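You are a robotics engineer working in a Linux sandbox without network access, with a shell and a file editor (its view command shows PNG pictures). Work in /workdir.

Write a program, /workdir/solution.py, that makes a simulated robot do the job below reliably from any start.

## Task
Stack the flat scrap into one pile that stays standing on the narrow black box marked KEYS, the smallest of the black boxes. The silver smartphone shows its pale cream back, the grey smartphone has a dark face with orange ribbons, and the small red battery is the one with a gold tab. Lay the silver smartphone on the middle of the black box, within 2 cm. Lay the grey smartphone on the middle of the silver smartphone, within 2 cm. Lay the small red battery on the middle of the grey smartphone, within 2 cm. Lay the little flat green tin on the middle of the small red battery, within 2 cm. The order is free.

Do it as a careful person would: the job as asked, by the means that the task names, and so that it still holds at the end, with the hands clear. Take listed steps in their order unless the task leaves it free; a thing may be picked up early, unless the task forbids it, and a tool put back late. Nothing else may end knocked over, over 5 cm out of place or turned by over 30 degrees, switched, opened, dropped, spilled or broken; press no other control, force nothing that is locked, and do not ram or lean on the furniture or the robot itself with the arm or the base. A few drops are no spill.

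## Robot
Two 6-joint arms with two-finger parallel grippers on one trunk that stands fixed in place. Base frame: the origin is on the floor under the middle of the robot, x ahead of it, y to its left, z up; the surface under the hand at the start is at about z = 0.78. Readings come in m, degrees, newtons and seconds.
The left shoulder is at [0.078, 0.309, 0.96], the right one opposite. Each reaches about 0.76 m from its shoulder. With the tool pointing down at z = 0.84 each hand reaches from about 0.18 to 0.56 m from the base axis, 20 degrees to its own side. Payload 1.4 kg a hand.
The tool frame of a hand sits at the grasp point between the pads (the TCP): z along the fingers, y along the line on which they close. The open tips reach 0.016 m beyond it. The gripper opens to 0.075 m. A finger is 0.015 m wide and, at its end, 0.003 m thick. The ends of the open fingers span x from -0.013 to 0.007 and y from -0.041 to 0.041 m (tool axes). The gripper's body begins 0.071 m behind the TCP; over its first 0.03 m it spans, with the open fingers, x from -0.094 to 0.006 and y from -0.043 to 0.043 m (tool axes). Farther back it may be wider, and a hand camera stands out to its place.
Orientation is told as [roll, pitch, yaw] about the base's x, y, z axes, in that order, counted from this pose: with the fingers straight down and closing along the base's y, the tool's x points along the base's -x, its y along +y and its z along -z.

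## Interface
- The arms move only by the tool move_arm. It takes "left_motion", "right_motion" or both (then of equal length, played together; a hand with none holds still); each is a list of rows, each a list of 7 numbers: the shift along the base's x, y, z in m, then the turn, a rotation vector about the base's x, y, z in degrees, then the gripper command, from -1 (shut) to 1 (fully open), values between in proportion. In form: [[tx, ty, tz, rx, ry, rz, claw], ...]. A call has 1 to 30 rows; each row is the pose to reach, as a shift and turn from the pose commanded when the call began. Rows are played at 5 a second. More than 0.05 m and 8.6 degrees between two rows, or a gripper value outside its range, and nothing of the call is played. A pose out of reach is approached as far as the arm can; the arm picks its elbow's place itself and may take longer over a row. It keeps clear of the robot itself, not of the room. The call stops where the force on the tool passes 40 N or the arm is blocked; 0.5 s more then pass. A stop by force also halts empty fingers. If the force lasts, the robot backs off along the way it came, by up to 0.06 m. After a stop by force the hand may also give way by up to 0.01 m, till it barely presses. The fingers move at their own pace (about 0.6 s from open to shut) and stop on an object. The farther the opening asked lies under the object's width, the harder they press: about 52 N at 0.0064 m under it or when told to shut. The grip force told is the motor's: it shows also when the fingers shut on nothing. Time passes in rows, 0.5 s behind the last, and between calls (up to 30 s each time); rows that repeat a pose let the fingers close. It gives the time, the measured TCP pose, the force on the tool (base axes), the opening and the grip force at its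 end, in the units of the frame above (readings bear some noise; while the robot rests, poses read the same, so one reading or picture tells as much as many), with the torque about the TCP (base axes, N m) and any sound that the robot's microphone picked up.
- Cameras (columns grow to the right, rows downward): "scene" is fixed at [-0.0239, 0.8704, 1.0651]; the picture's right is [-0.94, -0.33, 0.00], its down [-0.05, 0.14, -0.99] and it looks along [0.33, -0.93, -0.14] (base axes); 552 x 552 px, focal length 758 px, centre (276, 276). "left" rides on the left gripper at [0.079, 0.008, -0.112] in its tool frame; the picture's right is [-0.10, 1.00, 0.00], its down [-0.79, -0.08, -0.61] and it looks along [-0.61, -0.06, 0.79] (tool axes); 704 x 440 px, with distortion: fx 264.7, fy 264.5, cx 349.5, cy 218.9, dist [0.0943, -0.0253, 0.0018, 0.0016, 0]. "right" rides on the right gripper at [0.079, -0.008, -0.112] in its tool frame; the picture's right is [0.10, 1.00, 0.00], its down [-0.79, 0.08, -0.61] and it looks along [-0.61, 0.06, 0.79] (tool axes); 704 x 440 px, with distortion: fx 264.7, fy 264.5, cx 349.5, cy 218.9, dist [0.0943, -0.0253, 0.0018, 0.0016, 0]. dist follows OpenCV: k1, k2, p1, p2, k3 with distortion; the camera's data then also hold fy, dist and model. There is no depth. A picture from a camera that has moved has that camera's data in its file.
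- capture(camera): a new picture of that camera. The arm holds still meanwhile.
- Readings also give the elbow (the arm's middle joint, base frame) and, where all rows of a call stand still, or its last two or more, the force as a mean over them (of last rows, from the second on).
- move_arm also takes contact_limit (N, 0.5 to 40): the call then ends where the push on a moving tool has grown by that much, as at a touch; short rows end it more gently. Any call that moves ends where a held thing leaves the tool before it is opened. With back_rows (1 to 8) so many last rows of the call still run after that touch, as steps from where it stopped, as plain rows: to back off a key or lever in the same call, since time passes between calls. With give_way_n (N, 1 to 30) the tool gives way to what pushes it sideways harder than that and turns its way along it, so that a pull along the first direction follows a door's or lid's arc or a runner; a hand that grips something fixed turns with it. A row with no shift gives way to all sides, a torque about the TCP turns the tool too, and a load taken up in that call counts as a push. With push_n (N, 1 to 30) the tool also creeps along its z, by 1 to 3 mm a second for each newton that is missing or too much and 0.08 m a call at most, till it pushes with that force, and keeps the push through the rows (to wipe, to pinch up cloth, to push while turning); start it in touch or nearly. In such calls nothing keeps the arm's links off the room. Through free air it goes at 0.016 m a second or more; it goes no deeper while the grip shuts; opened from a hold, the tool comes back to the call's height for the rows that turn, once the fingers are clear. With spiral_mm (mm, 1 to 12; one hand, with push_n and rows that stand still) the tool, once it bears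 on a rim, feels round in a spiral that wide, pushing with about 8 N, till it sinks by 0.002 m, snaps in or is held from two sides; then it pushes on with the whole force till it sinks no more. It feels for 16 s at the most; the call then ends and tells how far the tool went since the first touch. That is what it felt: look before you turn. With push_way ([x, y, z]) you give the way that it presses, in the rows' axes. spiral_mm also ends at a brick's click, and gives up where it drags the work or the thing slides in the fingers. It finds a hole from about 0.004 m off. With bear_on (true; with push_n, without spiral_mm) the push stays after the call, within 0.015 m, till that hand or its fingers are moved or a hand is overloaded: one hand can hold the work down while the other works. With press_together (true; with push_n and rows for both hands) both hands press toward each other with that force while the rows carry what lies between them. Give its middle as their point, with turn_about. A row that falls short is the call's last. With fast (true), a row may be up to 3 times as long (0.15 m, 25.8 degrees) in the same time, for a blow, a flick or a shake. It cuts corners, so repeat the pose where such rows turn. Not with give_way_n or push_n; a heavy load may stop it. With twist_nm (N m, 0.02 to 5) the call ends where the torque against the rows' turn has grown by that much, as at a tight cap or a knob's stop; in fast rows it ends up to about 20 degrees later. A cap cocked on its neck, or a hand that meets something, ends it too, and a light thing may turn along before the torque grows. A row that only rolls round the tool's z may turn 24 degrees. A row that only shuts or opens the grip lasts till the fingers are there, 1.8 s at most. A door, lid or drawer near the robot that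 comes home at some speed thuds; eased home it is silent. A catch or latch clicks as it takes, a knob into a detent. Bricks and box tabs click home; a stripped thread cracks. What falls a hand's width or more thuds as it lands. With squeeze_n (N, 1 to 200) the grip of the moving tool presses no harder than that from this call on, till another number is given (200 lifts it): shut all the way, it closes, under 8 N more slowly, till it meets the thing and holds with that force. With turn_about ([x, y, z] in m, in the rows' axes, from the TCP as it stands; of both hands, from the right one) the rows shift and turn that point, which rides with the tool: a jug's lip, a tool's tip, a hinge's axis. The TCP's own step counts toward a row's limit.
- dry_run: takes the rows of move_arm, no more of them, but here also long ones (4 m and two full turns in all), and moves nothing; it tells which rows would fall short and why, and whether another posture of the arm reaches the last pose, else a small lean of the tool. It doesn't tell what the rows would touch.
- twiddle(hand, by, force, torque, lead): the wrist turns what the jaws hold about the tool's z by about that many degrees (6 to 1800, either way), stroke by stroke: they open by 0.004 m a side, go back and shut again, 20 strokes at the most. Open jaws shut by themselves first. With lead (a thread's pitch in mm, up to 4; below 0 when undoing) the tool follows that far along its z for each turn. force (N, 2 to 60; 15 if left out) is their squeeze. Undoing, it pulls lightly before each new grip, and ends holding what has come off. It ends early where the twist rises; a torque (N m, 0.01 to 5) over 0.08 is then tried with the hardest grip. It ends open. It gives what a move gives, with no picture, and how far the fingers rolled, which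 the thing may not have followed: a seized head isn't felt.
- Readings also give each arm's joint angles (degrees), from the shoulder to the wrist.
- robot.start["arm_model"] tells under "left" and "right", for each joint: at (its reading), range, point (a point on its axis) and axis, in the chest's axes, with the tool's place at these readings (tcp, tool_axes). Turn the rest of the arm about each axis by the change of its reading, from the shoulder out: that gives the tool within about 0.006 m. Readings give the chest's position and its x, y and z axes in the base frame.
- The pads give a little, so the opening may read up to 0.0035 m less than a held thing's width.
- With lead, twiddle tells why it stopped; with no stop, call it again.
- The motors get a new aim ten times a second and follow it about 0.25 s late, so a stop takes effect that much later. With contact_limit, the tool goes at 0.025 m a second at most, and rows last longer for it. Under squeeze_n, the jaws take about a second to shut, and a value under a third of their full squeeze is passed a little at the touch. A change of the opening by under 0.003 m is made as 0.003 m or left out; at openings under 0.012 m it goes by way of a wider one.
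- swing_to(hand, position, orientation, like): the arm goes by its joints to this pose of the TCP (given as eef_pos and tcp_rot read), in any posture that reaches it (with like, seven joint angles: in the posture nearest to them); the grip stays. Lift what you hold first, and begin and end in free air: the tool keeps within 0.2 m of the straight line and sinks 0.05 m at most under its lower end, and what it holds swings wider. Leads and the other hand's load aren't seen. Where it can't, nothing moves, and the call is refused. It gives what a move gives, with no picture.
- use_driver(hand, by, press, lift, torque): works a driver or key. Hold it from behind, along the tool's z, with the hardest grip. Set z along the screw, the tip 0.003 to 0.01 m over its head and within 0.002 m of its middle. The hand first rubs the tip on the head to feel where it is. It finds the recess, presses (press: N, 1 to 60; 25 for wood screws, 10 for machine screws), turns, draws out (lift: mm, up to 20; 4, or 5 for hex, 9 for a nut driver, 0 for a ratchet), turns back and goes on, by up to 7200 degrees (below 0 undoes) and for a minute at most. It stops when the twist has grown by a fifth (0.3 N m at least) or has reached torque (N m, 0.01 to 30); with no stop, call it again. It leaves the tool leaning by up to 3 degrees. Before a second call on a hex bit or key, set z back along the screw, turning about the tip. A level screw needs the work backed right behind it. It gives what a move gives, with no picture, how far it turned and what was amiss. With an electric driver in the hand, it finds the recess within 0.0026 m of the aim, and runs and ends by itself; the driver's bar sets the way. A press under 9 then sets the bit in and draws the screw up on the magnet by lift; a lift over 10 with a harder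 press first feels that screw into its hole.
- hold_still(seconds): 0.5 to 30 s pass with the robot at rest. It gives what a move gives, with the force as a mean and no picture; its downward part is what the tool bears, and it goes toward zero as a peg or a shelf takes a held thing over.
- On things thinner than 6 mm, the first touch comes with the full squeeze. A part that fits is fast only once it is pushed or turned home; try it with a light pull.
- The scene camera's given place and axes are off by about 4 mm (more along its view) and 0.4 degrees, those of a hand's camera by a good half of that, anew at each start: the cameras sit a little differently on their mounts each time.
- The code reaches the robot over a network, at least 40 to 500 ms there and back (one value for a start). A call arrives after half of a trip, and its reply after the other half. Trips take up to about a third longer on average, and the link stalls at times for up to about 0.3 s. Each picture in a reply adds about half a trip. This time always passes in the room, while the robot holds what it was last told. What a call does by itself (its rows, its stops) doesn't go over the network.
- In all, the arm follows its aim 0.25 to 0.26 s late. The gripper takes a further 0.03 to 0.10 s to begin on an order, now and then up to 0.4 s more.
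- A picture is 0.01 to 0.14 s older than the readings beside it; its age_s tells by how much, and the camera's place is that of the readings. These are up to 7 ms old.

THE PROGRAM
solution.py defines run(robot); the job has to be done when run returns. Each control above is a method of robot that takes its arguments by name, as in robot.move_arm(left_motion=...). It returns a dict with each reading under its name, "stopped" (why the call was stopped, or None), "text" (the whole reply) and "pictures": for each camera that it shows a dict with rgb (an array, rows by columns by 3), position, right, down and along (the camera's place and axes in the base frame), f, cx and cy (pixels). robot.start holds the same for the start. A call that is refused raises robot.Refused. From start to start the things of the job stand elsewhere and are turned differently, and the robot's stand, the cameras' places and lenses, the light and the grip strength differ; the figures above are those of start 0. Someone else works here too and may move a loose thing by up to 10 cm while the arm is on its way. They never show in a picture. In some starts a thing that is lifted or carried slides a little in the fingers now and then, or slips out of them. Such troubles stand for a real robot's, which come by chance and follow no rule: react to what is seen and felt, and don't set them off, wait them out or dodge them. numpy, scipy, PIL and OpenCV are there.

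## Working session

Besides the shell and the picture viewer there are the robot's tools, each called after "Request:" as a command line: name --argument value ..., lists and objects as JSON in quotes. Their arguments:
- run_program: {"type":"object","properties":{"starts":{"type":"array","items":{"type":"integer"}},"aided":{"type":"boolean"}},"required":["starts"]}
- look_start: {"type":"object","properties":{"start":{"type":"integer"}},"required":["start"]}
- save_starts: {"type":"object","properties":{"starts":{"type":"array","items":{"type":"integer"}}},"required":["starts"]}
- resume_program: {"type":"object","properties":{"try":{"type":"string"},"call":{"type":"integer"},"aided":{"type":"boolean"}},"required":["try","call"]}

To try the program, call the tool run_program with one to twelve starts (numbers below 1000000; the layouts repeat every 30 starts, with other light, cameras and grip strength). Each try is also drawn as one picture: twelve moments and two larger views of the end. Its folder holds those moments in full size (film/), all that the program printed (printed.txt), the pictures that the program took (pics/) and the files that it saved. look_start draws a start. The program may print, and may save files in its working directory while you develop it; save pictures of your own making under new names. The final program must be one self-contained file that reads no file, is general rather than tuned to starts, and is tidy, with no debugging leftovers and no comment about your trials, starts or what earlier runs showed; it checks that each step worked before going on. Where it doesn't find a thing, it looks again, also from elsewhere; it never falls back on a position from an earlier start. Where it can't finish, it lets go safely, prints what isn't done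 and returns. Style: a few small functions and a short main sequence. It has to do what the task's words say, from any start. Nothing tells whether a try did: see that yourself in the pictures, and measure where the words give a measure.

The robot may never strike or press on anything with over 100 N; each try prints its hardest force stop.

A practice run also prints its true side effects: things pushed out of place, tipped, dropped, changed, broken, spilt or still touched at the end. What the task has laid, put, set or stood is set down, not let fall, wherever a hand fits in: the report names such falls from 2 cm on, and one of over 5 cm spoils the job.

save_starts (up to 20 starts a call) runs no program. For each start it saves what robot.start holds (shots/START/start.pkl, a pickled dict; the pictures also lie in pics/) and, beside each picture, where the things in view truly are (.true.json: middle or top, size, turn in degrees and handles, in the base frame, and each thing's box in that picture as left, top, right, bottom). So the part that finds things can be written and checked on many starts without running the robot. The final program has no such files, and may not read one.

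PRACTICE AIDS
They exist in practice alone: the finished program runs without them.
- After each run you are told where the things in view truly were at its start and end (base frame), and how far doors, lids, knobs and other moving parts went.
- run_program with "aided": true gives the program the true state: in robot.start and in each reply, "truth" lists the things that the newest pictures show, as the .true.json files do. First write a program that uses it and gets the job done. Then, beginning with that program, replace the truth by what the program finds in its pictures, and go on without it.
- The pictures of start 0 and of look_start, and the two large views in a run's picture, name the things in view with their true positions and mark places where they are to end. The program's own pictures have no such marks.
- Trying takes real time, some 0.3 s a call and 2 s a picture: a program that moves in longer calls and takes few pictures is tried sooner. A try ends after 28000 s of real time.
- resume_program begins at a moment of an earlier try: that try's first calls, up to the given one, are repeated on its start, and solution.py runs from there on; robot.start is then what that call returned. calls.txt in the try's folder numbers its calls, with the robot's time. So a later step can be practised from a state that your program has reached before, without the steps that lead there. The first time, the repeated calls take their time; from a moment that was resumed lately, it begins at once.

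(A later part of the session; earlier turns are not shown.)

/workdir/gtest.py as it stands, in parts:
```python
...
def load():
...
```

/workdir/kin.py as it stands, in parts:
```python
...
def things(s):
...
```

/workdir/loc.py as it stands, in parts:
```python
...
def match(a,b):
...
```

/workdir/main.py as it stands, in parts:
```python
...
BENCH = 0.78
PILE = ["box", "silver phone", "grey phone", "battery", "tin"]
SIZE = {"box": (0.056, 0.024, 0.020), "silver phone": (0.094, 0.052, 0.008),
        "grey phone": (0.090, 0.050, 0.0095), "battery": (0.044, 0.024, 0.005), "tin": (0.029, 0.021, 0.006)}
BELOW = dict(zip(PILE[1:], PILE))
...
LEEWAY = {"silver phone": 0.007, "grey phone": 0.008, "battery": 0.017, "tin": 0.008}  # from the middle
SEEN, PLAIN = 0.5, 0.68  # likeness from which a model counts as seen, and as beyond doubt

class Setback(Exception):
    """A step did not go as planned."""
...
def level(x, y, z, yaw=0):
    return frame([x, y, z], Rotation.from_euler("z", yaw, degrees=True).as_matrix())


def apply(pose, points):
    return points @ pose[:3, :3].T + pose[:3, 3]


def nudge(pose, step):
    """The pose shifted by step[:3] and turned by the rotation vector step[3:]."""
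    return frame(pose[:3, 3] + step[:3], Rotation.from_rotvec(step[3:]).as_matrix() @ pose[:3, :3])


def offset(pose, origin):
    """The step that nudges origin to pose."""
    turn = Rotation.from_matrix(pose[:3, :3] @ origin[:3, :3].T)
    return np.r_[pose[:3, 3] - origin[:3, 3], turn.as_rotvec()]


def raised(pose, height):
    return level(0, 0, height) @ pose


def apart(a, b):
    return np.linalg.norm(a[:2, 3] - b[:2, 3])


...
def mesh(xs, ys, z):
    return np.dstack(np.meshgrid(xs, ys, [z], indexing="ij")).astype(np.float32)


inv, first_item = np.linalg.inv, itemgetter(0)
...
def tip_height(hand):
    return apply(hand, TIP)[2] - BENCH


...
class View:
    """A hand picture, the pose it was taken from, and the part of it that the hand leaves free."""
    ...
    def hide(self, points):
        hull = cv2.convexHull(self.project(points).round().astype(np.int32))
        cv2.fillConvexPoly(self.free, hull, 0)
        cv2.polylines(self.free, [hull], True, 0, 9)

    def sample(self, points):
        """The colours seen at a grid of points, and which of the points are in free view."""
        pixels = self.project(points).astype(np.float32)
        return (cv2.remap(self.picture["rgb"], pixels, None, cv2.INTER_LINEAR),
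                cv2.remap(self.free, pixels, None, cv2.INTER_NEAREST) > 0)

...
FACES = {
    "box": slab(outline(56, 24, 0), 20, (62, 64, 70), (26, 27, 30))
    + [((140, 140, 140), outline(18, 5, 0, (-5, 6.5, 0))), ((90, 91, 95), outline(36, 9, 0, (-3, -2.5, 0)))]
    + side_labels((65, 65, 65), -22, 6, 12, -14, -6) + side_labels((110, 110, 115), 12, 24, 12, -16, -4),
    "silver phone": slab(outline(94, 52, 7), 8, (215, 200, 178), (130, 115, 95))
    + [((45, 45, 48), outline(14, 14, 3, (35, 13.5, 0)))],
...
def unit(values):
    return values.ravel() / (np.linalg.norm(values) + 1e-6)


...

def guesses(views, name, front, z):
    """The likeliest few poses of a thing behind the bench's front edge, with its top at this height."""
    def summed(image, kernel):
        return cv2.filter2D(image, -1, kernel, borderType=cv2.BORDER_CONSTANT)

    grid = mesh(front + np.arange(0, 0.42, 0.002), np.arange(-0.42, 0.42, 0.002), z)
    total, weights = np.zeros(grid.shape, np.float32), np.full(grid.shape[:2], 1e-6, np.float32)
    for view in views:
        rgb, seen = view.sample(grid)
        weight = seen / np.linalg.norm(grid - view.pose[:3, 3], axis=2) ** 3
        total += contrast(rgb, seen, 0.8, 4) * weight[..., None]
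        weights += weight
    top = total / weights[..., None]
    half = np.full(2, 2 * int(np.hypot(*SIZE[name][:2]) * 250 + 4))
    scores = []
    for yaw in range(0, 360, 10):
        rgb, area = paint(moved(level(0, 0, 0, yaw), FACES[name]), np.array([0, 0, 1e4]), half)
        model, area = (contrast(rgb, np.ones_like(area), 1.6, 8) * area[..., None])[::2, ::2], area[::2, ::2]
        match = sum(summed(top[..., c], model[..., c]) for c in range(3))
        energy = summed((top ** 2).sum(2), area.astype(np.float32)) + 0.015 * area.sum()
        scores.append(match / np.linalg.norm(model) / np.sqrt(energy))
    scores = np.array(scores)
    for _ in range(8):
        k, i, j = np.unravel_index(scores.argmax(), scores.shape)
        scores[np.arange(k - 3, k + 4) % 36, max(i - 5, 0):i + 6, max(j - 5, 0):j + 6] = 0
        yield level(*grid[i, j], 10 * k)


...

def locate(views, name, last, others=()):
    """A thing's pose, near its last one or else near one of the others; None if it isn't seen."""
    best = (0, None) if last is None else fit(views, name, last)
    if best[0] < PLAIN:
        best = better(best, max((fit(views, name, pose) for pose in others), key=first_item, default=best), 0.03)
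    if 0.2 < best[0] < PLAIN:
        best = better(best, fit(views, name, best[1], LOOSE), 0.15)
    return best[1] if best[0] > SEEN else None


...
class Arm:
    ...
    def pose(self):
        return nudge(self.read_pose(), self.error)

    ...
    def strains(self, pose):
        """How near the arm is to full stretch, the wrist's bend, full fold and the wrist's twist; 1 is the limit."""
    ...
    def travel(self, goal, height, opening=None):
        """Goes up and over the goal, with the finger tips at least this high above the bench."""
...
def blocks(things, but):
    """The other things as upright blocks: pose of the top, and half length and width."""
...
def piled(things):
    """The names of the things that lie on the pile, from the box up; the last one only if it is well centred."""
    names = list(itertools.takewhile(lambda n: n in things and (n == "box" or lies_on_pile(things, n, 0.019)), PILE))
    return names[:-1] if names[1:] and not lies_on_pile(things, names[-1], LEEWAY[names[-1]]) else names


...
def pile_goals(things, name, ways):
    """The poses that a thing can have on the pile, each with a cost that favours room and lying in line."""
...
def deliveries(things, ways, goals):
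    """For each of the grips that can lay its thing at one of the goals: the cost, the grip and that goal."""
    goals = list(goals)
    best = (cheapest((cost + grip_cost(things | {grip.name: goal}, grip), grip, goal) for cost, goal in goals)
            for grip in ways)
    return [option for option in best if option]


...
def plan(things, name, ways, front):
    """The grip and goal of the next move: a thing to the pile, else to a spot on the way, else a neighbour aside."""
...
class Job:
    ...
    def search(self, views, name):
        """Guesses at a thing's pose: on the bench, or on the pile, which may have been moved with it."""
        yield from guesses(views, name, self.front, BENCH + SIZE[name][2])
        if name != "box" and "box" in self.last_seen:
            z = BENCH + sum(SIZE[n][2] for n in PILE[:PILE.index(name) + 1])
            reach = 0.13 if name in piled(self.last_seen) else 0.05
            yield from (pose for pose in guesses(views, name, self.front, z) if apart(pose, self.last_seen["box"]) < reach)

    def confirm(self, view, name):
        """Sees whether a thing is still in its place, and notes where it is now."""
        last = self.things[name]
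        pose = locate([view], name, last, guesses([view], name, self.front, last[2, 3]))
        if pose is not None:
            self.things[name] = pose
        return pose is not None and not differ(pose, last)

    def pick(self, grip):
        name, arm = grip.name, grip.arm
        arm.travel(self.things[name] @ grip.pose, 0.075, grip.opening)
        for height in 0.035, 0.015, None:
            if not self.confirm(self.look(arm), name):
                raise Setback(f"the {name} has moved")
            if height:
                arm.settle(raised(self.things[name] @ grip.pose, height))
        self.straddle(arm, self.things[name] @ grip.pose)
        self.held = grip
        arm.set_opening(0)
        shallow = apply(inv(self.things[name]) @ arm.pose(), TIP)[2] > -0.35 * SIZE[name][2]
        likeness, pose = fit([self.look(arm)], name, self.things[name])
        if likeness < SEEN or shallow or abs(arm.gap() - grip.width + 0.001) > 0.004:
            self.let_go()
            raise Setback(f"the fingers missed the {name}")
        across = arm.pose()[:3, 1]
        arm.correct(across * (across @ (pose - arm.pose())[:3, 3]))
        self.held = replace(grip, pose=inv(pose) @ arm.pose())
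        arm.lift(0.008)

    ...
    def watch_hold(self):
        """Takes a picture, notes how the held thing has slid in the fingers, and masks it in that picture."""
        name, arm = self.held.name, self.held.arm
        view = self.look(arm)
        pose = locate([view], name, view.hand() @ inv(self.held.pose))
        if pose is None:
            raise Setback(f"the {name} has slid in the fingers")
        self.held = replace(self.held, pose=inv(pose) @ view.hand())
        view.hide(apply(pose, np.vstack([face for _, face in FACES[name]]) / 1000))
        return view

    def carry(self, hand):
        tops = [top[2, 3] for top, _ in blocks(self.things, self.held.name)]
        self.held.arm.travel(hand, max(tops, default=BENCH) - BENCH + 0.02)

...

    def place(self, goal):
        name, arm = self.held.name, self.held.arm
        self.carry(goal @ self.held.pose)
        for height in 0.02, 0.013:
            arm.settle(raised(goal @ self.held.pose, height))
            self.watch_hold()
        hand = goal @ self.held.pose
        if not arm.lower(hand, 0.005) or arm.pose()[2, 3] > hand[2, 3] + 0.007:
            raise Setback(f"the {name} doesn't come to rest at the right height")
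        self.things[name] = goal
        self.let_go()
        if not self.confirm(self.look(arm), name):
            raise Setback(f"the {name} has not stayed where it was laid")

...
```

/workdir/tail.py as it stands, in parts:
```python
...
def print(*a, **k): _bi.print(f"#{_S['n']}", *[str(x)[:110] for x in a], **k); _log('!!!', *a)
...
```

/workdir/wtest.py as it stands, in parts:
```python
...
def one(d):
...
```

```bash
cd /workdir && export OMP_NUM_THREADS=1 OPENBLAS_NUM_THREADS=1 && cp main.py main_v5.py && python - <<'E'
s=open('main.py').read()
def rep(a,b,n=1):
    global s
    assert s.count(a)==n,(a,s.count(a)); s=s.replace(a,b)
rep('''SEEN, PLAIN = 0.5, 0.68  # likeness from which a model counts as seen, and as beyond doubt''',
'''FAINT, SEEN, PLAIN = 0.25, 0.5, 0.68  # likeness that will do for a thing felt in the hand, for any, and beyond doubt''')
rep('''def guesses(views, name, front, z):
    """The likeliest few poses of a thing behind the bench's front edge, with its top at this height."""''',
'''def guesses(views, name, front, near, reach=1):
    """The likeliest few poses of a thing behind the bench's front edge, level with a pose and within reach of it."""''')
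rep('np.arange(-0.42, 0.42, 0.002), z)','np.arange(-0.42, 0.42, 0.002), near[2, 3])')
rep('''    scores = np.array(scores)
''','''    scores = np.array(scores) * (np.linalg.norm(grid - near[:3, 3], axis=2) < reach)
''')
rep('''def locate(views, name, last, others=()):''','''def locate(views, name, last, others=(), least=SEEN):''')
rep('best[0] > SEEN else None','best[0] > least else None')
rep('''        yield from guesses(views, name, self.front, BENCH + SIZE[name][2])
        if name != "box" and "box" in self.last_seen:
            z = BENCH + sum(SIZE[n][2] for n in PILE[:PILE.index(name) + 1])
            reach = 0.13 if name in piled(self.last_seen) else 0.05
            yield from (pose for pose in guesses(views, name, self.front, z) if apart(pose, self.last_seen["box"]) < reach)
''','''        yield from guesses(views, name, self.front, level(0, 0, BENCH + SIZE[name][2]))
        if name != "box" and "box" in self.last_seen:
            on_pile = raised(self.last_seen["box"], sum(SIZE[n][2] for n in PILE[1:PILE.index(name) + 1]))
            yield from guesses(views, name, self.front, on_pile, 0.13 if name in piled(self.last_seen) else 0.05)
''')
rep('guesses([view], name, self.front, last[2, 3]))','guesses([view], name, self.front, last, 0.13))')
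rep('if likeness < SEEN or shallow','if likeness < FAINT or shallow')
rep('view.hand() @ inv(self.held.pose))\n','view.hand() @ inv(self.held.pose), least=FAINT)\n')
a=s.index('    def carry(self, hand):'); b=s.index('    def place(self, goal):')
s=s[:a]+'''    def carrying_height(self):
        return max((top[2, 3] for top, _ in blocks(self.things, self.held.name)), default=BENCH) - BENCH + 0.02

    def carry(self, hand):
        self.held.arm.travel(hand, self.carrying_height())

    def viewpoint(self, view, hand, name, tried):
        """An untried place over the bench, near a pose of the hand, from which a thing shows past the held one."""
        def cost(pose):
            hidden = 1 - view.sample(apply(view.hand() @ inv(pose), top))[1].mean()
            distance = apart(pose, hand) + apart(pose @ inv(view.mount), self.things[name])
            strain = max(0, *self.held.arm.strains(pose))
            return 8 * hidden + 10 * distance + strain ** 4 + 5 * any(apart(pose, other) < 0.05 for other in tried)

        top = apply(self.things[name], mesh(*(np.linspace(-1, 1, 15) * (s / 2 + 0.01) for s in SIZE[name][:2]), 0))
        rise = self.carrying_height() - tip_height(hand)
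        places = [level(x, y, rise) @ hand for x, y in itertools.product(np.linspace(-0.105, 0.105, 15), repeat=2)]
        return min((pose for pose in places if pose[0, 3] > self.front + 0.025), key=cost, default=hand)

    def aim(self):
        """The held thing's goal on the pile, after a fresh look at the pile from beside it."""
        name, support = self.held.name, BELOW[self.held.name]
        view, tried = self.watch_hold(), []
        for _ in range(4):
            options = deliveries(self.things, [self.held], pile_goals(self.things, name, self.ways))
            if not options:
                break
            goal, last = options[0][2], self.things[support]
            tried.append(self.viewpoint(view, goal @ self.held.pose, support, tried))
            self.carry(tried[-1])
            view = self.watch_hold()
            if self.confirm(view, support):
                return self.things[support] @ inv(last) @ goal
        raise Setback(f"the {support} isn't where the {name} can be laid on it")

'''+s[b:]
open('main.py','w').write(s)
E
cat > vptest.py <<'E'
import sys,pickle,numpy as np,main as M,kin,vw
from main import *
np.set_printoptions(precision=0,suppress=True)
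class R: pass
NAMES={'box':'box','silver phone':'silver','grey phone':'grey','battery':'battery','tin':'tin'}
for s in map(int,sys.argv[1:]):
    r=R(); r.start=pickle.load(open(f'shots/{s%30}/start.pkl','rb'))
    job=M.Job(r); th=kin.things(s%30)
    job.things=things={n:M.level(*th[k]['centre'][:2],M.BENCH+M.SIZE[n][2],th[k]['yaw']) for n,k in NAMES.items()}
    job.front=things['grey phone'][0,3]-0.085; out=[]
    while len(piled(things))<5:
        g,goal=plan(things,PILE[len(piled(things))],job.ways,job.front)
        if goal[2,3]>0.8:
            job.held=g; a=g.arm; a.reply=dict(a.reply); a.reply[a.name+'_opening']=g.width
            v=View(r.start['pictures'][a.name],a); v.hide(apply(v.hand()@inv(g.pose),np.vstack([f for _,f in FACES[g.name]])/1000))
            hand=goal@g.pose; n=BELOW[g.name]; tried=[]
            for k in range(2):
                p=job.viewpoint(v,hand,n,tried); tried.append(p)
                top=apply(things[n],mesh(*(np.linspace(-1,1,15)*(x/2+0.003) for x in SIZE[n][:2]),0))
                d=(p-hand)[:2,3]; u=unit(hand[:2,0])
                out.append(f"{g.name[:3] if k==0 else '/'} {np.array([d@u,u[0]*d[1]-u[1]*d[0]])*1e3} v{v.sample(apply(v.hand()@inv(p),top))[1].mean():.2f} s{max(a.strains(p)):.1f}")
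        things[g.name]=goal
    print(s,' '.join(out))
E
python vptest.py $(seq 0 29)
```

```text
0 sil [-37. -67.] v1.00 s-0.6 / [-29.  57.] v1.00 s0.9 gre [ -9. -76.] v0.98 s-0.5 / [-20.  85.] v1.00 s-0.8 bat [-27.  56.] v1.00 s-1.1 / [-11. -94.] v1.00 s-0.5 tin [-29.  -6.] v1.00 s-0.5 / [-56.  49.] v1.00 s-0.6
1 sil [-33. -74.] v1.00 s0.0 / [  11. -105.] v1.00 s-0.9 gre [-12.  90.] v1.00 s-0.7 / [ -3. -75.] v0.99 s0.8 bat [-8. 47.] v1.00 s-0.2 / [-26. -14.] v0.99 s-0.2 tin [-53.  -9.] v1.00 s0.2 / [-12. -53.] v1.00 s0.1
2 sil [-18.  65.] v1.00 s0.5 / [-14. -74.] v1.00 s0.3 gre [-27.  97.] v1.00 s-0.7 / [-19.  43.] v0.66 s-0.5 bat [-15.  52.] v1.00 s-0.1 / [-33.  -5.] v0.93 s0.6 tin [-33.  -5.] v1.00 s0.3 / [  0. -47.] v0.99 s-0.3
3 sil [-36.  66.] v1.00 s-1.0 / [16. 95.] v1.00 s-1.0 gre [-17.  93.] v1.00 s-0.9 / [ 28. 135.] v0.99 s-0.9 bat [-15.  62.] v0.99 s-1.2 / [-13.   8.] v0.87 s-1.3 tin [-54.  -3.] v1.00 s-0.6 / [-31. -51.] v1.00 s-0.7
4 sil [-18.  61.] v1.00 s0.4 / [ 12. 114.] v1.00 s0.7 gre [-23.  82.] v1.00 s0.7 / [-10. -80.] v0.99 s0.7 bat [-16.  60.] v1.00 s-1.5 / [-30.  -1.] v0.92 s-0.8 tin [-30.  -1.] v1.00 s0.5 / [-31.  59.] v1.00 s0.1
5 sil [ 18. -79.] v1.00 s0.4 / [23. 71.] v1.00 s0.7 gre [-14. -86.] v1.00 s0.5 / [   1. -138.] v0.96 s0.8 bat [-30.   5.] v0.92 s0.5 / [-16. -89.] v1.00 s-0.7 tin [-30.   5.] v1.00 s0.2 / [-51.  55.] v1.00 s-0.2
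6 sil [-25.  59.] v1.00 s0.7 / [-16. 120.] v1.00 s0.9 gre [ -0. -81.] v1.00 s-1.9 / [-14.  86.] v1.00 s-2.3 bat [-36. -66.] v0.99 s0.2 / [-30.  -4.] v0.91 s0.7 tin [-30.  -4.] v1.00 s0.2 / [-53.  53.] v1.00 s0.1
7 sil [-31. -68.] v1.00 s0.4 / [-48.  25.] v0.72 s0.9 gre [-18. -61.] v0.92 s0.0 / [-10.  80.] v0.96 s1.0 bat [-23.  49.] v1.00 s-1.0 / [-13. -80.] v1.00 s-1.0 tin [0. 0.] v1.00 s-2.2 / [-51.  31.] v1.00 s-1.4
8 sil [-6. 63.] v1.00 s-0.1 / [ 33. 109.] v1.00 s0.3 gre [-19.  94.] v1.00 s0.0 / [-14. -86.] v1.00 s-0.1 bat [-7. 47.] v1.00 s0.3 / [-32. -10.] v0.99 s-0.5 tin [-47.  -7.] v1.00 s0.2 / [-22.  50.] v1.00 s-0.3
9 sil [-18. -61.] v1.00 s0.5 / [ 4. 54.] v0.89 s-0.8 gre [-10.  80.] v0.98 s0.6 / [ 15. 128.] v1.00 s0.6 bat [-15.  62.] v1.00 s0.5 / [-33. -85.] v1.00 s-0.8 tin [-21.  -5.] v1.00 s0.3 / [-44.  44.] v1.00 s0.5
10 sil [-22. -63.] v1.00 s0.6 / [ 26. -88.] v1.00 s0.5 gre [-26.  88.] v1.00 s0.4 / [ 32. 110.] v0.86 s0.0 bat [-39.  27.] v0.92 s0.5 / [-51. -57.] v0.96 s0.1 tin [-33.  -6.] v1.00 s-0.1 / [-36.  48.] v1.00 s0.0
11 sil [-13. -66.] v1.00 s0.6 / [   4. -117.] v1.00 s0.5 gre [-22.  93.] v1.00 s0.4 / [ 29. 110.] v0.94 s0.6 bat [ -8. -59.] v1.00 s-0.1 / [-15.   2.] v0.93 s-0.7 tin [-15.   2.] v1.00 s-1.1 / [-38.  51.] v1.00 s-0.5
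12 sil [ -4. -62.] v1.00 s-2.1 / [-24.  71.] v1.00 s-1.9 gre [-20.  85.] v1.00 s0.5 / [ -9. -76.] v0.97 s0.4 bat [-3. 15.] v0.98 s-1.8 / [-1. 76.] v1.00 s-2.2 tin [-29.  -6.] v1.00 s0.2 / [-42.  52.] v1.00 s-0.1
13 sil [-34. -67.] v1.00 s0.6 / [   3. -106.] v1.00 s-0.3 gre [-39.  46.] v0.83 s0.8 / [ 16. -65.] v0.71 s0.0 bat [-18.  38.] v0.93 s0.1 / [-15. -42.] v0.93 s0.8 tin [ 0. -0.] v1.00 s-1.3 / [-44. -32.] v1.00 s-0.3
14 sil [-31. -69.] v1.00 s0.6 / [  18. -107.] v1.00 s0.0 gre [-24.  93.] v1.00 s0.0 / [ 29. 102.] v0.85 s-0.2 bat [ -9. -61.] v1.00 s-0.3 / [-15.  -2.] v0.94 s-1.0 tin [-30.  -3.] v1.00 s-0.3 / [-51.  55.] v1.00 s0.0
15 sil [-44. -63.] v1.00 s-0.8 / [-31.  54.] v1.00 s0.6 gre [-20.  85.] v1.00 s0.4 / [-12. -74.] v0.97 s0.2 bat [-39. -82.] v1.00 s-0.3 / [-47.  -2.] v0.88 s0.5 tin [-33.  -6.] v1.00 s0.3 / [-49.  45.] v1.00 s0.3
16 sil [-36. -68.] v1.00 s-0.7 / [-28.  61.] v1.00 s0.8 gre [-21.  94.] v1.00 s0.3 / [ -1. -96.] v1.00 s0.2 bat [-5. 62.] v1.00 s0.6 / [-29. -87.] v1.00 s-0.8 tin [-34.  -2.] v1.00 s-0.8 / [-43.  52.] v1.00 s0.1
17 sil [-25. -71.] v1.00 s0.6 / [  21. -112.] v1.00 s-0.2 gre [ -8. -96.] v1.00 s0.7 / [-50.  75.] v0.83 s-0.8 bat [-27.  13.] v0.87 s0.8 / [  14. -107.] v0.98 s0.8 tin [-21.  -1.] v1.00 s-0.4 / [-28. -55.] v1.00 s-0.1
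18 sil [-29. -69.] v1.00 s0.2 / [ 22. -87.] v1.00 s-0.8 gre [-22.  87.] v1.00 s-0.5 / [-11. -80.] v1.00 s0.9 bat [-10.  53.] v1.00 s0.5 / [-23. -84.] v1.00 s0.6 tin [-21.   0.] v1.00 s-0.4 / [-33. -52.] v1.00 s0.3
19 sil [-26.  58.] v1.00 s0.1 / [-41. -65.] v1.00 s-0.8 gre [-29.  92.] v1.00 s-0.1 / [-13. -75.] v0.99 s0.8 bat [-24.  57.] v1.00 s0.3 / [-33. -81.] v0.99 s-0.3 tin [-30.  -5.] v1.00 s0.0 / [-54.  52.] v1.00 s-0.2
20 sil [-16. -60.] v1.00 s-1.4 / [-29.  76.] v1.00 s0.1 gre [ -2. -90.] v1.00 s-0.9 / [-29.  76.] v1.00 s0.7 bat [-29.  52.] v1.00 s0.6 / [-16. -95.] v1.00 s-0.3 tin [-34.  -1.] v1.00 s0.1 / [-38. -55.] v1.00 s-0.1
21 sil [-41. -64.] v1.00 s-0.5 / [ 12. -95.] v1.00 s-0.5 gre [ -9. -96.] v1.00 s0.1 / [-23.  84.] v1.00 s0.6 bat [-33.  55.] v1.00 s0.1 / [ -7. -91.] v0.99 s0.6 tin [-33.  -7.] v1.00 s0.4 / [-51.  44.] v1.00 s0.5
22 sil [-41.  12.] v0.47 s0.5 / [12. 41.] v0.48 s-0.3 gre [-17.  93.] v1.00 s0.4 / [ 28. 135.] v0.98 s0.1 bat [13. 80.] v1.00 s-0.0 / [-18.  28.] v0.90 s-0.1 tin [-21.  -5.] v1.00 s-0.9 / [-44.  44.] v1.00 s-0.6
23 sil [-14. -62.] v1.00 s0.8 / [-64. -40.] v0.74 s0.8 gre [-22.  92.] v1.00 s-0.5 / [ 21. 137.] v1.00 s-0.8 bat [-26.  48.] v1.00 s0.5 / [-35. -66.] v0.99 s-0.6 tin [-21. -40.] v1.00 s0.1 / [42. 79.] v1.00 s0.4
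24 sil [-14. -66.] v1.00 s0.9 / [36. 68.] v0.70 s-0.8 gre [-21.  94.] v1.00 s-0.7 / [-36. -68.] v0.84 s-0.5 bat [-41. -69.] v0.99 s-0.3 / [-42.  22.] v0.90 s0.7 tin [-47.  -8.] v1.00 s-0.4 / [-23.  49.] v1.00 s-0.6
25 sil [-14.  62.] v1.00 s0.5 / [-16. 116.] v1.00 s0.4 gre [ -2. -87.] v1.00 s-0.8 / [  41. -132.] v1.00 s-0.5 bat [ 2. 60.] v1.00 s-0.6 / [-15.   1.] v0.93 s0.4 tin [0. 0.] v1.00 s-0.9 / [-44.  32.] v1.00 s-0.1
26 sil [ 10. -76.] v0.97 s1.0 / [  53. -109.] v0.78 s0.8 gre [ 6. 90.] v1.00 s-1.7 / [-27.  47.] v0.83 s-2.1 bat [-27. -13.] v0.91 s0.5 / [ -1. -67.] v0.96 s1.1 tin [-34.   0.] v1.00 s-0.9 / [-26.  54.] v1.00 s-0.8
27 sil [ 27. -72.] v0.94 s1.1 / [-30.  -5.] v0.47 s1.0 gre [-29.  87.] v1.00 s-0.6 / [ 28. 111.] v0.90 s-0.6 bat [-26.  56.] v1.00 s-1.1 / [-42.   4.] v0.89 s-1.1 tin [-54.  -5.] v1.00 s-0.5 / [-38.  47.] v1.00 s-0.5
28 sil [-30.  60.] v1.00 s-0.1 / [18. 99.] v1.00 s0.4 gre [  3. -96.] v1.00 s0.2 / [-24.  93.] v1.00 s0.6 bat [ 0. 75.] v1.00 s0.1 / [-12.   9.] v0.77 s0.2 tin [-20.  -8.] v1.00 s0.4 / [-30.  45.] v1.00 s0.4
29 sil [-23. -71.] v1.00 s0.0 / [-5. 62.] v1.00 s0.9 gre [-20. 104.] v1.00 s-0.8 / [ -4. -81.] v0.98 s0.6 bat [-4. 63.] v1.00 s0.3 / [-27. -76.] v0.98 s0.7 tin [-42.  -3.] v1.00 s-0.3 / [-35.  51.] v1.00 s0.1
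```

```bash
cd /workdir && export OMP_NUM_THREADS=1 OPENBLAS_NUM_THREADS=1 && python - <<'E'
s=open('main.py').read()
def rep(a,b,n=1):
    global s
    assert s.count(a)==n,(a,s.count(a)); s=s.replace(a,b)
rep('''            distance = apart(pose, hand) + apart(pose @ inv(view.mount), self.things[name])
            strain = max(0, *self.held.arm.strains(pose))
            return 8 * hidden + 10 * distance + strain ** 4 + 5 * any(apart(pose, other) < 0.05 for other in tried)
''','''            detour = 10 * apart(pose, hand) + abs(offset(pose, hand)[5])
            distance = 10 * apart(pose @ inv(view.mount), self.things[name])
            strain = max(0, *self.held.arm.strains(pose))
            return 10 * hidden + detour + distance + strain ** 4 + 5 * any(apart(pose, old) < 0.05 for old in tried)
''')
rep('''        rise = self.carrying_height() - tip_height(hand)
        places = [level(x, y, rise) @ hand for x, y in itertools.product(np.linspace(-0.105, 0.105, 15), repeat=2)]
''','''        shifts, rise = np.linspace(-0.105, 0.105, 15), self.carrying_height() - tip_height(hand)
        places = [nudge(hand, np.array(step)) for step in itertools.product(shifts, shifts, [rise], [0], [0], (-0.5, 0, 0.5))]
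''')
open('main.py','w').write(s)
E
time python vptest.py 2 7 10 13 17 22 24 26 27
```

```text
2 sil [-18.  65.] v1.00 s0.5 / [-14. -74.] v1.00 s0.3 gre [-27.  97.] v1.00 s-0.7 / [-71.  57.] v0.97 s-0.2 bat [-15.  52.] v1.00 s-0.1 / [-33.  -5.] v0.93 s0.6 tin [-33.  -5.] v1.00 s0.3 / [  0. -47.] v1.00 s-0.1
7 sil [-31. -68.] v1.00 s0.4 / [-79. -44.] v1.00 s0.0 gre [23. 82.] v1.00 s0.6 / [-57. -83.] v1.00 s0.6 bat [-15.  62.] v1.00 s-1.1 / [-13. -80.] v1.00 s-1.0 tin [0. 0.] v1.00 s-2.2 / [-51.  31.] v1.00 s-1.4
10 sil [-22. -63.] v1.00 s0.6 / [ 39. -71.] v1.00 s-0.1 gre [-26.  88.] v1.00 s0.4 / [34. 95.] v1.00 s0.0 bat [-39.  27.] v0.92 s0.5 / [-51. -57.] v0.96 s0.1 tin [-33.  -6.] v1.00 s-0.1 / [-36.  48.] v1.00 s0.0
13 sil [-34. -67.] v1.00 s0.6 / [ 28. -71.] v1.00 s-0.5 gre [-27.  56.] v0.89 s1.0 / [ 16. -65.] v0.71 s0.0 bat [-4. 33.] v1.00 s-0.1 / [ 36. -77.] v1.00 s0.4 tin [ 0. -0.] v1.00 s-1.3 / [-44. -32.] v1.00 s-0.3
17 sil [-25. -71.] v1.00 s0.6 / [ 30. -71.] v1.00 s-0.3 gre [ -8. -96.] v1.00 s0.7 / [ 50. -75.] v1.00 s0.3 bat [ 14. -74.] v0.99 s0.6 / [-27.  13.] v0.96 s0.8 tin [-21.  -1.] v1.00 s-0.4 / [-28. -55.] v1.00 s-0.1
22 sil [51. 63.] v1.00 s0.0 / [-52. -29.] v0.85 s0.9 gre [-17.  93.] v1.00 s0.4 / [37. 89.] v1.00 s-0.3 bat [13. 80.] v1.00 s-0.0 / [-18.  28.] v0.90 s-0.1 tin [-21.  -5.] v1.00 s-0.9 / [-44.  44.] v1.00 s-0.6
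24 sil [-59. -49.] v1.00 s0.4 / [36. 68.] v1.00 s0.9 gre [-21.  94.] v1.00 s-0.7 / [33. 89.] v1.00 s-0.9 bat [ -31. -101.] v1.00 s-0.5 / [-71. -65.] v1.00 s0.0 tin [-47.  -8.] v1.00 s-0.4 / [-23.  49.] v1.00 s-0.6
26 sil [ 41. -63.] v1.00 s0.6 / [ 84. -96.] v1.00 s0.4 gre [ 6. 90.] v1.00 s-1.7 / [65. 71.] v1.00 s-2.5 bat [-27. -13.] v0.94 s0.5 / [ 33. -67.] v1.00 s0.9 tin [-34.   0.] v1.00 s-0.9 / [-26.  54.] v1.00 s-0.8
27 sil [ 41. -69.] v1.00 s0.7 / [ 91. -92.] v1.00 s0.5 gre [-29.  87.] v1.00 s-0.6 / [30. 96.] v1.00 s-0.6 bat [-26.  56.] v1.00 s-1.1 / [28. 61.] v1.00 s-1.2 tin [-54.  -5.] v1.00 s-0.5 / [-38.  47.] v1.00 s-0.5
real	0m16.878s
user	0m18.736s
sys	0m0.553s
```

```bash
cd /workdir && cat > mv.py <<'E'
import glob,re,numpy as np
for d in sorted(glob.glob('runs/0*_start*')):
    if d[5:8]<'008': continue
    try: L=open(d+'/log.txt').read().split('\n')
    except: continue
    last={};n=0;tz=0;slip=False;held=None
    for l in L:
        m=re.match(r'LOOK #(\d+).*tipz (\S+)',l)
        if m: n,tz=m[1],m[2]
        if 'left the tool' in l and l.startswith('!!!'): print('     ',d[5:],'slip after look',n,l[20:75]); last.pop(held,None)
        m=re.match(r'\s+FIT (\S+) (.*?) s=(\S+) own\[(.*?)\] at\[(.*?)\]',l)
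        if m and m[1].startswith('pick'): held=m[2]; last.pop(held,None)
        elif m and 'confirm' in m[1] and float(m[3])<0.5: last[m[2]+'?']=last.get(m[2]+'?',(n,tz,m[1]))
        m2=re.match(r'FOUND (.*?) \[(.*?)\]',l) or re.match(r'\s+guess (.*?) s=0.[789]\d at\[(.*?)\]',l)
        if m2:
            p=np.array(m2[2].split(),float)
            if m2[1] in last and np.linalg.norm((p-last[m2[1]])[:2])>8: print(d[5:],m2[1],'moved',np.linalg.norm((p-last[m2[1]])[:2]).round(),'z',p[2],'turn',((p[3]-last[m2[1]][3]+90)%180-90).round(),'noticed',last.get(m2[1]+'?'))
            last[m2[1]]=p
E
python mv.py
```

```text
009_start3 grey phone moved 16.0 z 818.5 turn -1.0 noticed ('240', '76.2', 'locate<confirm<aim')
010_start42 silver phone moved 43.0 z 788.0 turn 0.0 noticed ('16', '56.2', 'locate<confirm<pick')
010_start42 silver phone moved 15.0 z 788.0 turn 1.0 noticed ('16', '56.2', 'locate<confirm<pick')
010_start49 silver phone moved 60.0 z 788.0 turn 0.0 noticed ('22', '33.7', 'locate<confirm<pick')
      011_start31 slip after look 49 t arm stopped: stopped in row 22 (left hand): the held 
011_start31 battery moved 82.0 z 785.0 turn 1.0 noticed ('244', '34.9', 'locate<confirm<pick')
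011_start32 battery moved 99.0 z 785.0 turn -2.0 noticed ('175', '34.1', 'locate<confirm<pick')
011_start37 tin moved 93.0 z 786.0 turn -1.0 noticed ('261', '31.8', 'locate<confirm<pick')
011_start46 silver phone moved 524.0 z 808.0 turn 7.0 noticed None
011_start46 silver phone moved 524.0 z 788.0 turn -7.0 noticed None
      011_start55 slip after look 53 t arm stopped: stopped in row 8 (left hand): the held t
      012_start32 slip after look 50 t arm stopped: stopped in row 5 (left hand): the held t
013_start32 battery moved 46.0 z 785.0 turn -3.0 noticed None
013_start32 battery moved 46.0 z 822.5 turn 3.0 noticed None
013_start32 battery moved 45.0 z 785.0 turn -3.0 noticed ('25', '77.4', 'locate<confirm<pick')
      013_start32 slip after look 109 t arm stopped: stopped in row 6 (left hand): the held t
      014_start38 slip after look 45 t arm stopped: stopped in row 5 (left hand): the held t
      014_start38 slip after look 166 ht arm stopped: stopped in row 5 (right hand): the held
014_start41 battery moved 76.0 z 785.0 turn -1.0 noticed ('169', '31.5', 'locate<confirm<pick')
      014_start45 slip after look 111 ht arm stopped: stopped in row 6 (right hand): the held
      014_start45 slip after look 161 ht arm stopped: stopped in row 5 (right hand): the held
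014_start51 silver phone moved 60.0 z 788.0 turn -5.0 noticed ('30', '33.3', 'locate<confirm<pick')
      014_start53 slip after look 46 t arm stopped: stopped in row 22 (left hand): the held 
```

```bash
cd /workdir && grep -E "guess silver|FOUND silver" runs/011_start46/log.txt | cut -c1-120; grep -E "confirm<aim.* s=0\.[0-4]" runs/0*/log.txt | cut -c1-190 | sed 's/  */ /g'; grep -h "guess" runs/01[2-4]*/log.txt | awk '{print $2,$3,$4}' | wc -l
```

```text
    guess silver phone s=0.79 at[432.9 198.8 788.  -90.4   0.    0. ]
    guess silver phone s=0.64 at[433.  198.4 788.   89.6   0.    0. ]
    guess silver phone s=0.45 at[433.  218.2 788.   89.9   0.    0. ]
    guess silver phone s=0.41 at[433.1 218.8 788.  -90.5   0.    0. ]
    guess silver phone s=0.65 at[ 206.7 -257.6  808.   -83.3    0.     0. ]
    guess silver phone s=0.74 at[ 208.7 -274.8  808.   -83.2    0.     0. ]
FOUND silver phone [432.9 198.8 788.  -90.4   0.    0. ]
FOUND silver phone [432.7 199.1 788.  -90.5   0.    0. ]
FOUND silver phone [432.7 199.1 788.  -90.5   0.    0. ]
FOUND silver phone [386.5   9.7 808.   39.4   0.    0. ]
runs/009_start3/log.txt: FIT locate<confirm<aim grey phone s=0.25 own[-3.5 -3.3 0. 0. 0. -0.6] at[ 255.2 -177.6 818.5 -103.8 0. 0. ]
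runs/010_start56/log.txt: FIT locate<confirm<aim box s=0.00 own[0. 0. 0. 0. 0. 0.] at[313.5 -61.6 800. -87.8 0. 0. ]
runs/010_start56/log.txt: FIT locate<confirm<aim box s=0.00 own[ -8.8 -3.6 -9.9 11.5 9.4 -11.6] at[ 351. -147.9 790.1 36.8 10.4 10.6]
runs/010_start56/log.txt: FIT locate<confirm<aim box s=0.00 own[ 0.6 2.2 2. 7.3 -7.6 3.2] at[316.8 -62.8 802. -81.9 -7.8 7.2]
runs/011_start52/log.txt: FIT locate<confirm<aim box s=0.00 own[ 0. 0. 0. 0. 0. -0.] at[355.2 -56.6 800. 62.4 0. 0. ]
runs/011_start52/log.txt: FIT locate<confirm<aim box s=0.29 own[ 2.1 6.5 -9.2 -26.1 -1.2 5.8] at[320.2 23.3 790.8 88.7 0.1 -26.1]
runs/011_start52/log.txt: FIT locate<confirm<aim box s=0.00 own[ 0. 0. 0. 0. 0. -0.] at[355.2 -56.6 800. 62.4 0. 0. ]
runs/011_start52/log.txt: FIT locate<confirm<aim box s=0.32 own[ 0.1 12.8 -7.1 12.2 -8. -3.8] at[277.3 -24.8 792.9 81.5 -7.5 12.5]
runs/011_start52/log.txt: FIT locate<confirm<aim box s=0.00 own[ 0. 0. 0. 0. 0. -0.] at[355.2 -56.6 800. 62.4 0. 0. ]
runs/014_start41/log.txt: FIT locate<confirm<aim silver phone s=0.00 own[ 0. 0. 0. 0. 0. -0.] at[322.3 -26.2 808. -53.6 0. 0. ]
runs/014_start41/log.txt: FIT locate<confirm<aim silver phone s=0.41 own[ 1.5 -0.2 1. 4.6 -1.9 0.2] at[367.8 187.3 809. -86.6 -1.9 4.6]
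runs/014_start57/log.txt: FIT locate<confirm<aim box s=0.00 own[-0. 0. 0. 0. 0. -0.] at[ 317.3 -158.7 800. 82.1 0. 0. ]
runs/014_start57/log.txt: FIT locate<confirm<aim box s=0.24 own[ 7.6 8.7 -6.1 -0.6 0.3 -2.1] at[ 564.4 -224.9 793.9 -93.7 0.3 -0.6]
runs/014_start57/log.txt: FIT locate<confirm<aim box s=0.00 own[-0. 0. 0. 0. 0. -0.] at[ 317.3 -158.7 800. 82.1 0. 0. ]
runs/014_start57/log.txt: FIT locate<confirm<aim box s=0.46 own[-7. -0.7 -2.1 -3.2 -3.7 2.1] at[ 597.9 -407.9 797.9 121.1 -3.6 -3.3]
runs/014_start57/log.txt: FIT locate<confirm<aim box s=0.00 own[-0. 0. 0. 0. 0. -0.] at[ 317.3 -158.7 800. 82.1 0. 0. ]
runs/014_start57/log.txt: FIT locate<confirm<aim box s=0.47 own[ 8. 0.9 2.9 -2. -3.5 1.1] at[ 591.7 -396.4 802.9 119.3 -3.5 -2. ]
runs/014_start57/log.txt: FIT locate<confirm<aim box s=0.00 own[-0. 0. 0. 0. 0. -0.] at[ 317.3 -158.7 800. 82.1 0. 0. ]
runs/014_start57/log.txt: FIT locate<confirm<aim box s=0.44 own[ 5.9 1.4 2.2 -8.3 -1.3 1.3] at[ 589.2 -396.8 802.2 120.2 -1.2 -8.3]
354
```

```bash
cd /workdir && ls runs | head -30 | tr '\n' ' '; grep -il "moved" runs/00*/printed.txt; grep -i -E "moved|setback" runs/00*/printed.txt | cut -c1-150 | head -30; for d in runs/00[1-9]* runs/010*; do echo $d $(grep -h "FOUND box" $d/log.txt $d/printed.txt 2>/dev/null | sed 's/  */ /g' | cut -c11-30 | uniq | tr '\n' ' '); done
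```

```text
003_start0 004_start0 005_start1 005_start2 005_start3 006_start12 006_start13 006_start14 006_start20 006_start24 006_start27 006_start4 006_start5 006_start9 007_start0 008_start0 009_start1 009_start27 009_start3 010_start33 010_start42 010_start43 010_start49 010_start50 010_start56 011_start31 011_start32 011_start35 011_start36 011_start37 runs/009_start1/printed.txt:#109 Setback: the grey phone has slid in the fingers.
runs/009_start27/printed.txt:#66 Setback: the grey phone doesn't come to rest at the right height.
runs/009_start3/printed.txt:#70 Setback: no way to move the grey phone.
runs/009_start3/printed.txt:#202 Setback: the battery has not stayed where it was laid.
runs/009_start3/printed.txt:#279 Setback: the battery has not stayed where it was laid.
runs/009_start3/printed.txt:#294 Setback: the box isn't seen.
runs/009_start3/printed.txt:#308 Setback: the box isn't seen.
runs/009_start3/printed.txt:#322 Setback: the box isn't seen.
runs/009_start3/printed.txt:#336 Setback: the box isn't seen.
runs/009_start3/printed.txt:#350 Setback: the box isn't seen.
runs/009_start3/printed.txt:#364 Setback: the box isn't seen.
runs/009_start3/printed.txt:#378 Setback: the box isn't seen.
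runs/009_start3/printed.txt:#392 Setback: the box isn't seen.
runs/009_start3/printed.txt:#406 Setback: the box isn't seen.
runs/009_start3/printed.txt:#420 Setback: the box isn't seen.
runs/009_start3/printed.txt:#434 Setback: the box isn't seen.
runs/009_start3/printed.txt:#448 Setback: the box isn't seen.
runs/009_start3/printed.txt:#462 Setback: the box isn't seen.
runs/003_start0
runs/004_start0
runs/005_start1
runs/005_start2
runs/005_start3
runs/006_start12
runs/006_start13
runs/006_start14
runs/006_start20
runs/006_start24
runs/006_start27
runs/006_start4
runs/006_start5
runs/006_start9
runs/007_start0
runs/008_start0
runs/009_start1 [ 460.4 -21. 800. -1 [ 460.3 -20.6 800. -
runs/009_start27 [ 319.2 -159.6 800. [ 319. -159.6 800. 8
runs/009_start3 [ 256.6 -182.8 800. [ 256.2 -182.7 800. None
runs/010_start33 [ 251.6 -185.4 800. [ 252.8 -185.4 800.
runs/010_start42 [ 441.7 -157.8 800. [ 441.9 -157.8 800. [ 441. -158.5 800. -
runs/010_start43 [394.7 12.7 800. 170 [394.9 12.7 800. 170
runs/010_start49 [317.7 21.3 800. 20. [317.6 21.3 800. 20. [317.5 21.6 800. 21.
runs/010_start50 [ 414.6 -126. 800. - [ 414.2 -126. 800. -
runs/010_start56 [313.5 -61.6 800. -8 [314.5 -62.5 800. -8
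```

```bash
cd /workdir && head -c 1500 runs/006_start12/printed.txt; echo; ls runs/006_start12 runs/006_start12/film | head -40; for d in runs/011*; do echo $d $(grep -h "FOUND box" $d/log.txt | sed 's/  */ /g' | cut -c11-36 | uniq | tr '\n' ' ') "|" $(grep -h "confirm<aim box" $d/log.txt | sed 's/.*own//; s/  */ /g' | cut -c1-30); done
```

```text
runs/006_start12:
calls.txt
film
film.png
log.pkl
pics
printed.txt
solution.py
views.pkl

runs/006_start12/film:
00_0s.png
01_5s.png
02_12s.png
03_19s.png
04_25s.png
05_32s.png
06_32s.png
07_37s.png
08_42s.png
09_49s.png
10_55s.png
11_55s.png
runs/011_start31 [ 461.7 -20.4 800. -177.2 [ 461.7 -20.3 800. -177.2 [ 461.3 -20. 800. -177.7 0 | [ 0.4 -0.4 0. 0. 0. -0.5] at[
runs/011_start32 [425.1 -51.8 800. -41.9 0. [425.2 -51.5 800. -41.5 0. | [-0.1 0.3 0. 0. 0. 0.4] at[425
runs/011_start35 None [ 497.1 -103.4 800. -35.5 [ 497.4 -103.3 800. -35.5 | [ 0.2 0.2 0. 0. 0. -0. ] at[ 4
runs/011_start36 [403.8 -74.1 800. 5.5 0. 0 | [0.3 0.4 0. 0. 0. 0.9] at[404.
runs/011_start37 [416.6 -65.4 800. 77.9 0. [416.3 -65.6 800. 78. 0. 0 | [-0.3 0.3 0. 0. 0. 0.1] at[416
runs/011_start46 None [385.9 8.3 800. 38.3 0. 0. [385.2 8.2 800. 38.6 0. 0. | [-0.6 0.3 0. 0. 0. 0.4] at[385
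runs/011_start52 [355.2 -56.6 800. 62.4 0. [355.5 -56.9 800. 62.9 0. | [ 0. 0. 0. 0. 0. -0.] at[355.2 [ 2.1 6.5 -9.2 -26.1 -1.2 5.8] [ 0. 0. 0. 0. 0. -0.] at[355.2 [ 0.1 12.8 -7.1 12.2 -8. -3.8] [ 0. 0. 0. 0. 0. -0.] at[355.2 [-0.2 -0.4 0. 0. 0. 0.5] at[35
runs/011_start55 [417.6 -27.6 800. 122.3 0. [417.6 -27.5 800. 122.4 0. [417.6 -27.5 800. 120.9 0. | [ 0.1 0. 0. 0. 0. -1.5] at[417
```

```bash
cd /workdir && cat main.py tail.py > solution.py && python -c "import ast;ast.parse(open('solution.py').read())"
```

```text
(no output)
```

Request:
run_program --starts '[87,82,63,73]'

```text
start 87: the program ran to its end; ended at 525 s after 375 calls; force stops 0; side effects: none; picture: runs/015_start87/film.png
truly, at the start (base frame, m): old smartphone middle [0.493, 0.093, 0.784], turned -90.0 degrees; spares box middle [0.312, -0.157, 0.79], turned 81.0 degrees; old smartphone middle [0.37, -0.17, 0.783], turned -90.0 degrees; small scrap battery middle [0.435, -0.007, 0.782], turned -90.0 degrees; solder wick tin middle [0.413, -0.06, 0.783], turned 4.0 degrees; phone display middle [0.37, -0.168, 0.795], turned -93.0 degrees; iron cord middle [0.602, -0.302, 0.786]; masking tape roll middle [0.668, 0.349, 0.928], turned 0.0 degrees; SIM adapter middle [0.682, -0.277, 0.781], turned 4.0 degrees; card reader middle [0.651, 0.318, 0.784], turned -178.0 degrees; station heat knob middle [0.699, -0.286, 0.807], turned to -120.0 degrees (shut -120.0, open 120.0); charging socket middle [0.605, 0.045, 0.781], turned -80.0 degrees; USB cable plug middle [0.668, 0.228, 0.898], turned -92.0 degrees; plastic card middle [0.715, -0.244, 0.78], turned -178.0 degrees; station power switch middle [0.735, -0.27, 0.813], turned to -10.0 degrees (shut -10.0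, open 10.0); sticker film middle [0.728, -0.197, 0.781], turned -166.0 degrees
truly, at the end (base frame, m): old smartphone middle [0.314, -0.158, 0.804], turned -99.0 degrees; spares box middle [0.313, -0.158, 0.79], turned 81.0 degrees; old smartphone middle [0.312, -0.159, 0.811], turned 79.0 degrees; small scrap battery middle [0.315, -0.149, 0.82], turned -38.0 degrees; solder wick tin middle [0.314, -0.15, 0.826], turned -38.0 degrees; phone display middle [0.312, -0.161, 0.823], turned 79.0 degrees; iron cord middle [0.602, -0.302, 0.786]; soldering iron middle [0.615, -0.574, 0.811], turned 0.0 degrees; iron rest middle [0.615, -0.565, 0.8], turned -90.0 degrees; card reader middle [0.651, 0.318, 0.784], turned -178.0 degrees
truly, parts that move: station heat knob turns from -120 (shut) to 120 (open) degrees: -120 at the start, -120 to -120 on the way, -120 at the end; station power switch turns from -10 (shut) to 10 (open) degrees: -10 at the start, -10 to -10 on the way, -10 at the end
#22 via bench: grey phone
#375 The pile stands.

start 82: the program ran to its end; ended at 400 s after 289 calls; force stops 0; side effects: none; picture: runs/015_start82/film.png
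truly, at the start (base frame, m): old smartphone middle [0.483, 0.174, 0.784], turned -90.0 degrees; spares box middle [0.353, -0.055, 0.79], turned 61.0 degrees; old smartphone middle [0.37, -0.17, 0.783], turned -90.0 degrees; small scrap battery middle [0.351, 0.039, 0.782], turned -90.0 degrees; solder wick tin middle [0.466, -0.061, 0.783], turned -82.0 degrees; phone display middle [0.37, -0.168, 0.795], turned -93.0 degrees; iron cord middle [0.602, -0.302, 0.786]; masking tape roll middle [0.668, 0.349, 0.928], turned 0.0 degrees; SIM adapter middle [0.682, -0.277, 0.781], turned 4.0 degrees
truly, at the end (base frame, m): old smartphone middle [0.355, -0.053, 0.804], turned -118.0 degrees; spares box middle [0.354, -0.054, 0.79], turned 61.0 degrees; old smartphone middle [0.354, -0.053, 0.811], turned -118.0 degrees; small scrap battery middle [0.347, -0.061, 0.82], turned -44.0 degrees; solder wick tin middle [0.346, -0.062, 0.826], turned -46.0 degrees; soldering iron middle [0.615, -0.574, 0.811], turned 0.0 degrees; iron cord middle [0.602, -0.302, 0.786]; iron rest middle [0.615, -0.565, 0.8], turned -90.0 degrees; phone display middle [0.356, -0.05, 0.823], turned -121.0 degrees; card reader middle [0.651, 0.318, 0.784], turned -178.0 degrees; speaker board middle [0.575, -0.7, 0.781], turned -90.0 degrees
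truly, parts that move: station heat knob turns from -120 (shut) to 120 (open) degrees: -120 at the start, -120 to -120 on the way, -120 at the end; station power switch turns from -10 (shut) to 10 (open) degrees: -10 at the start, -10 to -10 on the way, -10 at the end
#289 The pile stands.

start 63: the program ran to its end; ended at 447 s after 327 calls; force stops 0; side effects: none; picture: runs/015_start63/film.png
truly, at the start (base frame, m): old smartphone middle [0.347, 0.037, 0.784], turned -90.0 degrees; spares box middle [0.26, -0.185, 0.79], turned -89.0 degrees; old smartphone middle [0.32, -0.22, 0.783], turned -90.0 degrees; small scrap battery middle [0.412, 0.007, 0.782], turned -90.0 degrees; solder wick tin middle [0.413, -0.068, 0.783], turned 0.0 degrees; phone display middle [0.32, -0.218, 0.795], turned -93.0 degrees; iron cord middle [0.552, -0.352, 0.786]; SIM adapter middle [0.632, -0.327, 0.781], turned 4.0 degrees; station heat knob middle [0.649, -0.336, 0.807], turned to -120.0 degrees (shut -120.0, open 120.0); charging socket middle [0.555, -0.005, 0.781], turned -80.0 degrees; charging socket middle [0.545, 0.176, 0.781], turned -40.0 degrees; plastic card middle [0.665, -0.294, 0.78], turned -178.0 degrees; station power switch middle [0.685, -0.32, 0.813], turned to -10.0 degrees (shut -10.0, open 10.0); sticker film middle [0.678, -0.247, 0.781], turned -166.0 degrees; USB cable plug middle [0.618, 0.178, 0.898], turned -92.0 degrees; soldering station middle [0.688, -0.356, 0.805], turned -148.0 degrees
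truly, at the end (base frame, m): old smartphone middle [0.26, -0.186, 0.804], turned -118.0 degrees; spares box middle [0.259, -0.186, 0.79], turned -89.0 degrees; old smartphone middle [0.259, -0.186, 0.811], turned 62.0 degrees; small scrap battery middle [0.265, -0.176, 0.82], turned -56.0 degrees; solder wick tin middle [0.265, -0.176, 0.826], turned -57.0 degrees; phone display middle [0.258, -0.188, 0.823], turned 60.0 degrees; iron cord middle [0.552, -0.352, 0.786]; soldering iron middle [0.565, -0.624, 0.811], turned 0.0 degrees; card reader middle [0.601, 0.268, 0.784], turned -178.0 degrees; iron rest middle [0.565, -0.615, 0.8], turned -90.0 degrees; station heat knob middle [0.649, -0.336, 0.807], turned to -120.0 degrees (shut -120.0, open 120.0); USB cable plug middle [0.618, 0.178, 0.898], turned -92.0 degrees; SIM adapter middle [0.632, -0.327, 0.781], turned 4.0 degrees; USB cable middle [0.62, 0.182, 1.118]; USB cable middle [0.639, 0.188, 1.101]; USB cable plug middle [0.639, 0.18, 0.863], turned -100.0 degrees
truly, parts that move: station heat knob turns from -120 (shut) to 120 (open) degrees: -120 at the start, -120 to -120 on the way, -120 at the end; station power switch turns from -10 (shut) to 10 (open) degrees: -10 at the start, -10 to -10 on the way, -10 at the end
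#221 Setback: the tin has moved.
#327 The pile stands.

start 73: the program ran to its end; ended at 444 s after 330 calls; force stops 0; side effects: none; picture: runs/015_start73/film.png
truly, at the start (base frame, m): old smartphone middle [0.572, 0.171, 0.784], turned -90.0 degrees; spares box middle [0.398, 0.012, 0.79], turned 170.0 degrees; old smartphone middle [0.42, -0.12, 0.783], turned -90.0 degrees; small scrap battery middle [0.433, 0.078, 0.782], turned -90.0 degrees; solder wick tin middle [0.552, 0.034, 0.783], turned -70.0 degrees; phone display middle [0.42, -0.118, 0.795], turned -93.0 degrees
truly, at the end (base frame, m): old smartphone middle [0.396, 0.014, 0.804], turned 171.0 degrees; spares box middle [0.397, 0.013, 0.79], turned 170.0 degrees; old smartphone middle [0.395, 0.013, 0.811], turned 154.0 degrees; small scrap battery middle [0.392, 0.022, 0.82], turned -144.0 degrees; solder wick tin middle [0.394, 0.022, 0.826], turned -37.0 degrees; soldering iron middle [0.665, -0.524, 0.811], turned 0.0 degrees; phone display middle [0.401, 0.015, 0.823], turned 152.0 degrees; iron rest middle [0.665, -0.515, 0.8], turned -90.0 degrees
truly, parts that move: station heat knob turns from -120 (shut) to 120 (open) degrees: -120 at the start, -120 to -120 on the way, -120 at the end; station power switch turns from -10 (shut) to 10 (open) degrees: -10 at the start, -10 to -10 on the way, -10 at the end
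#330 The pile stands.
```

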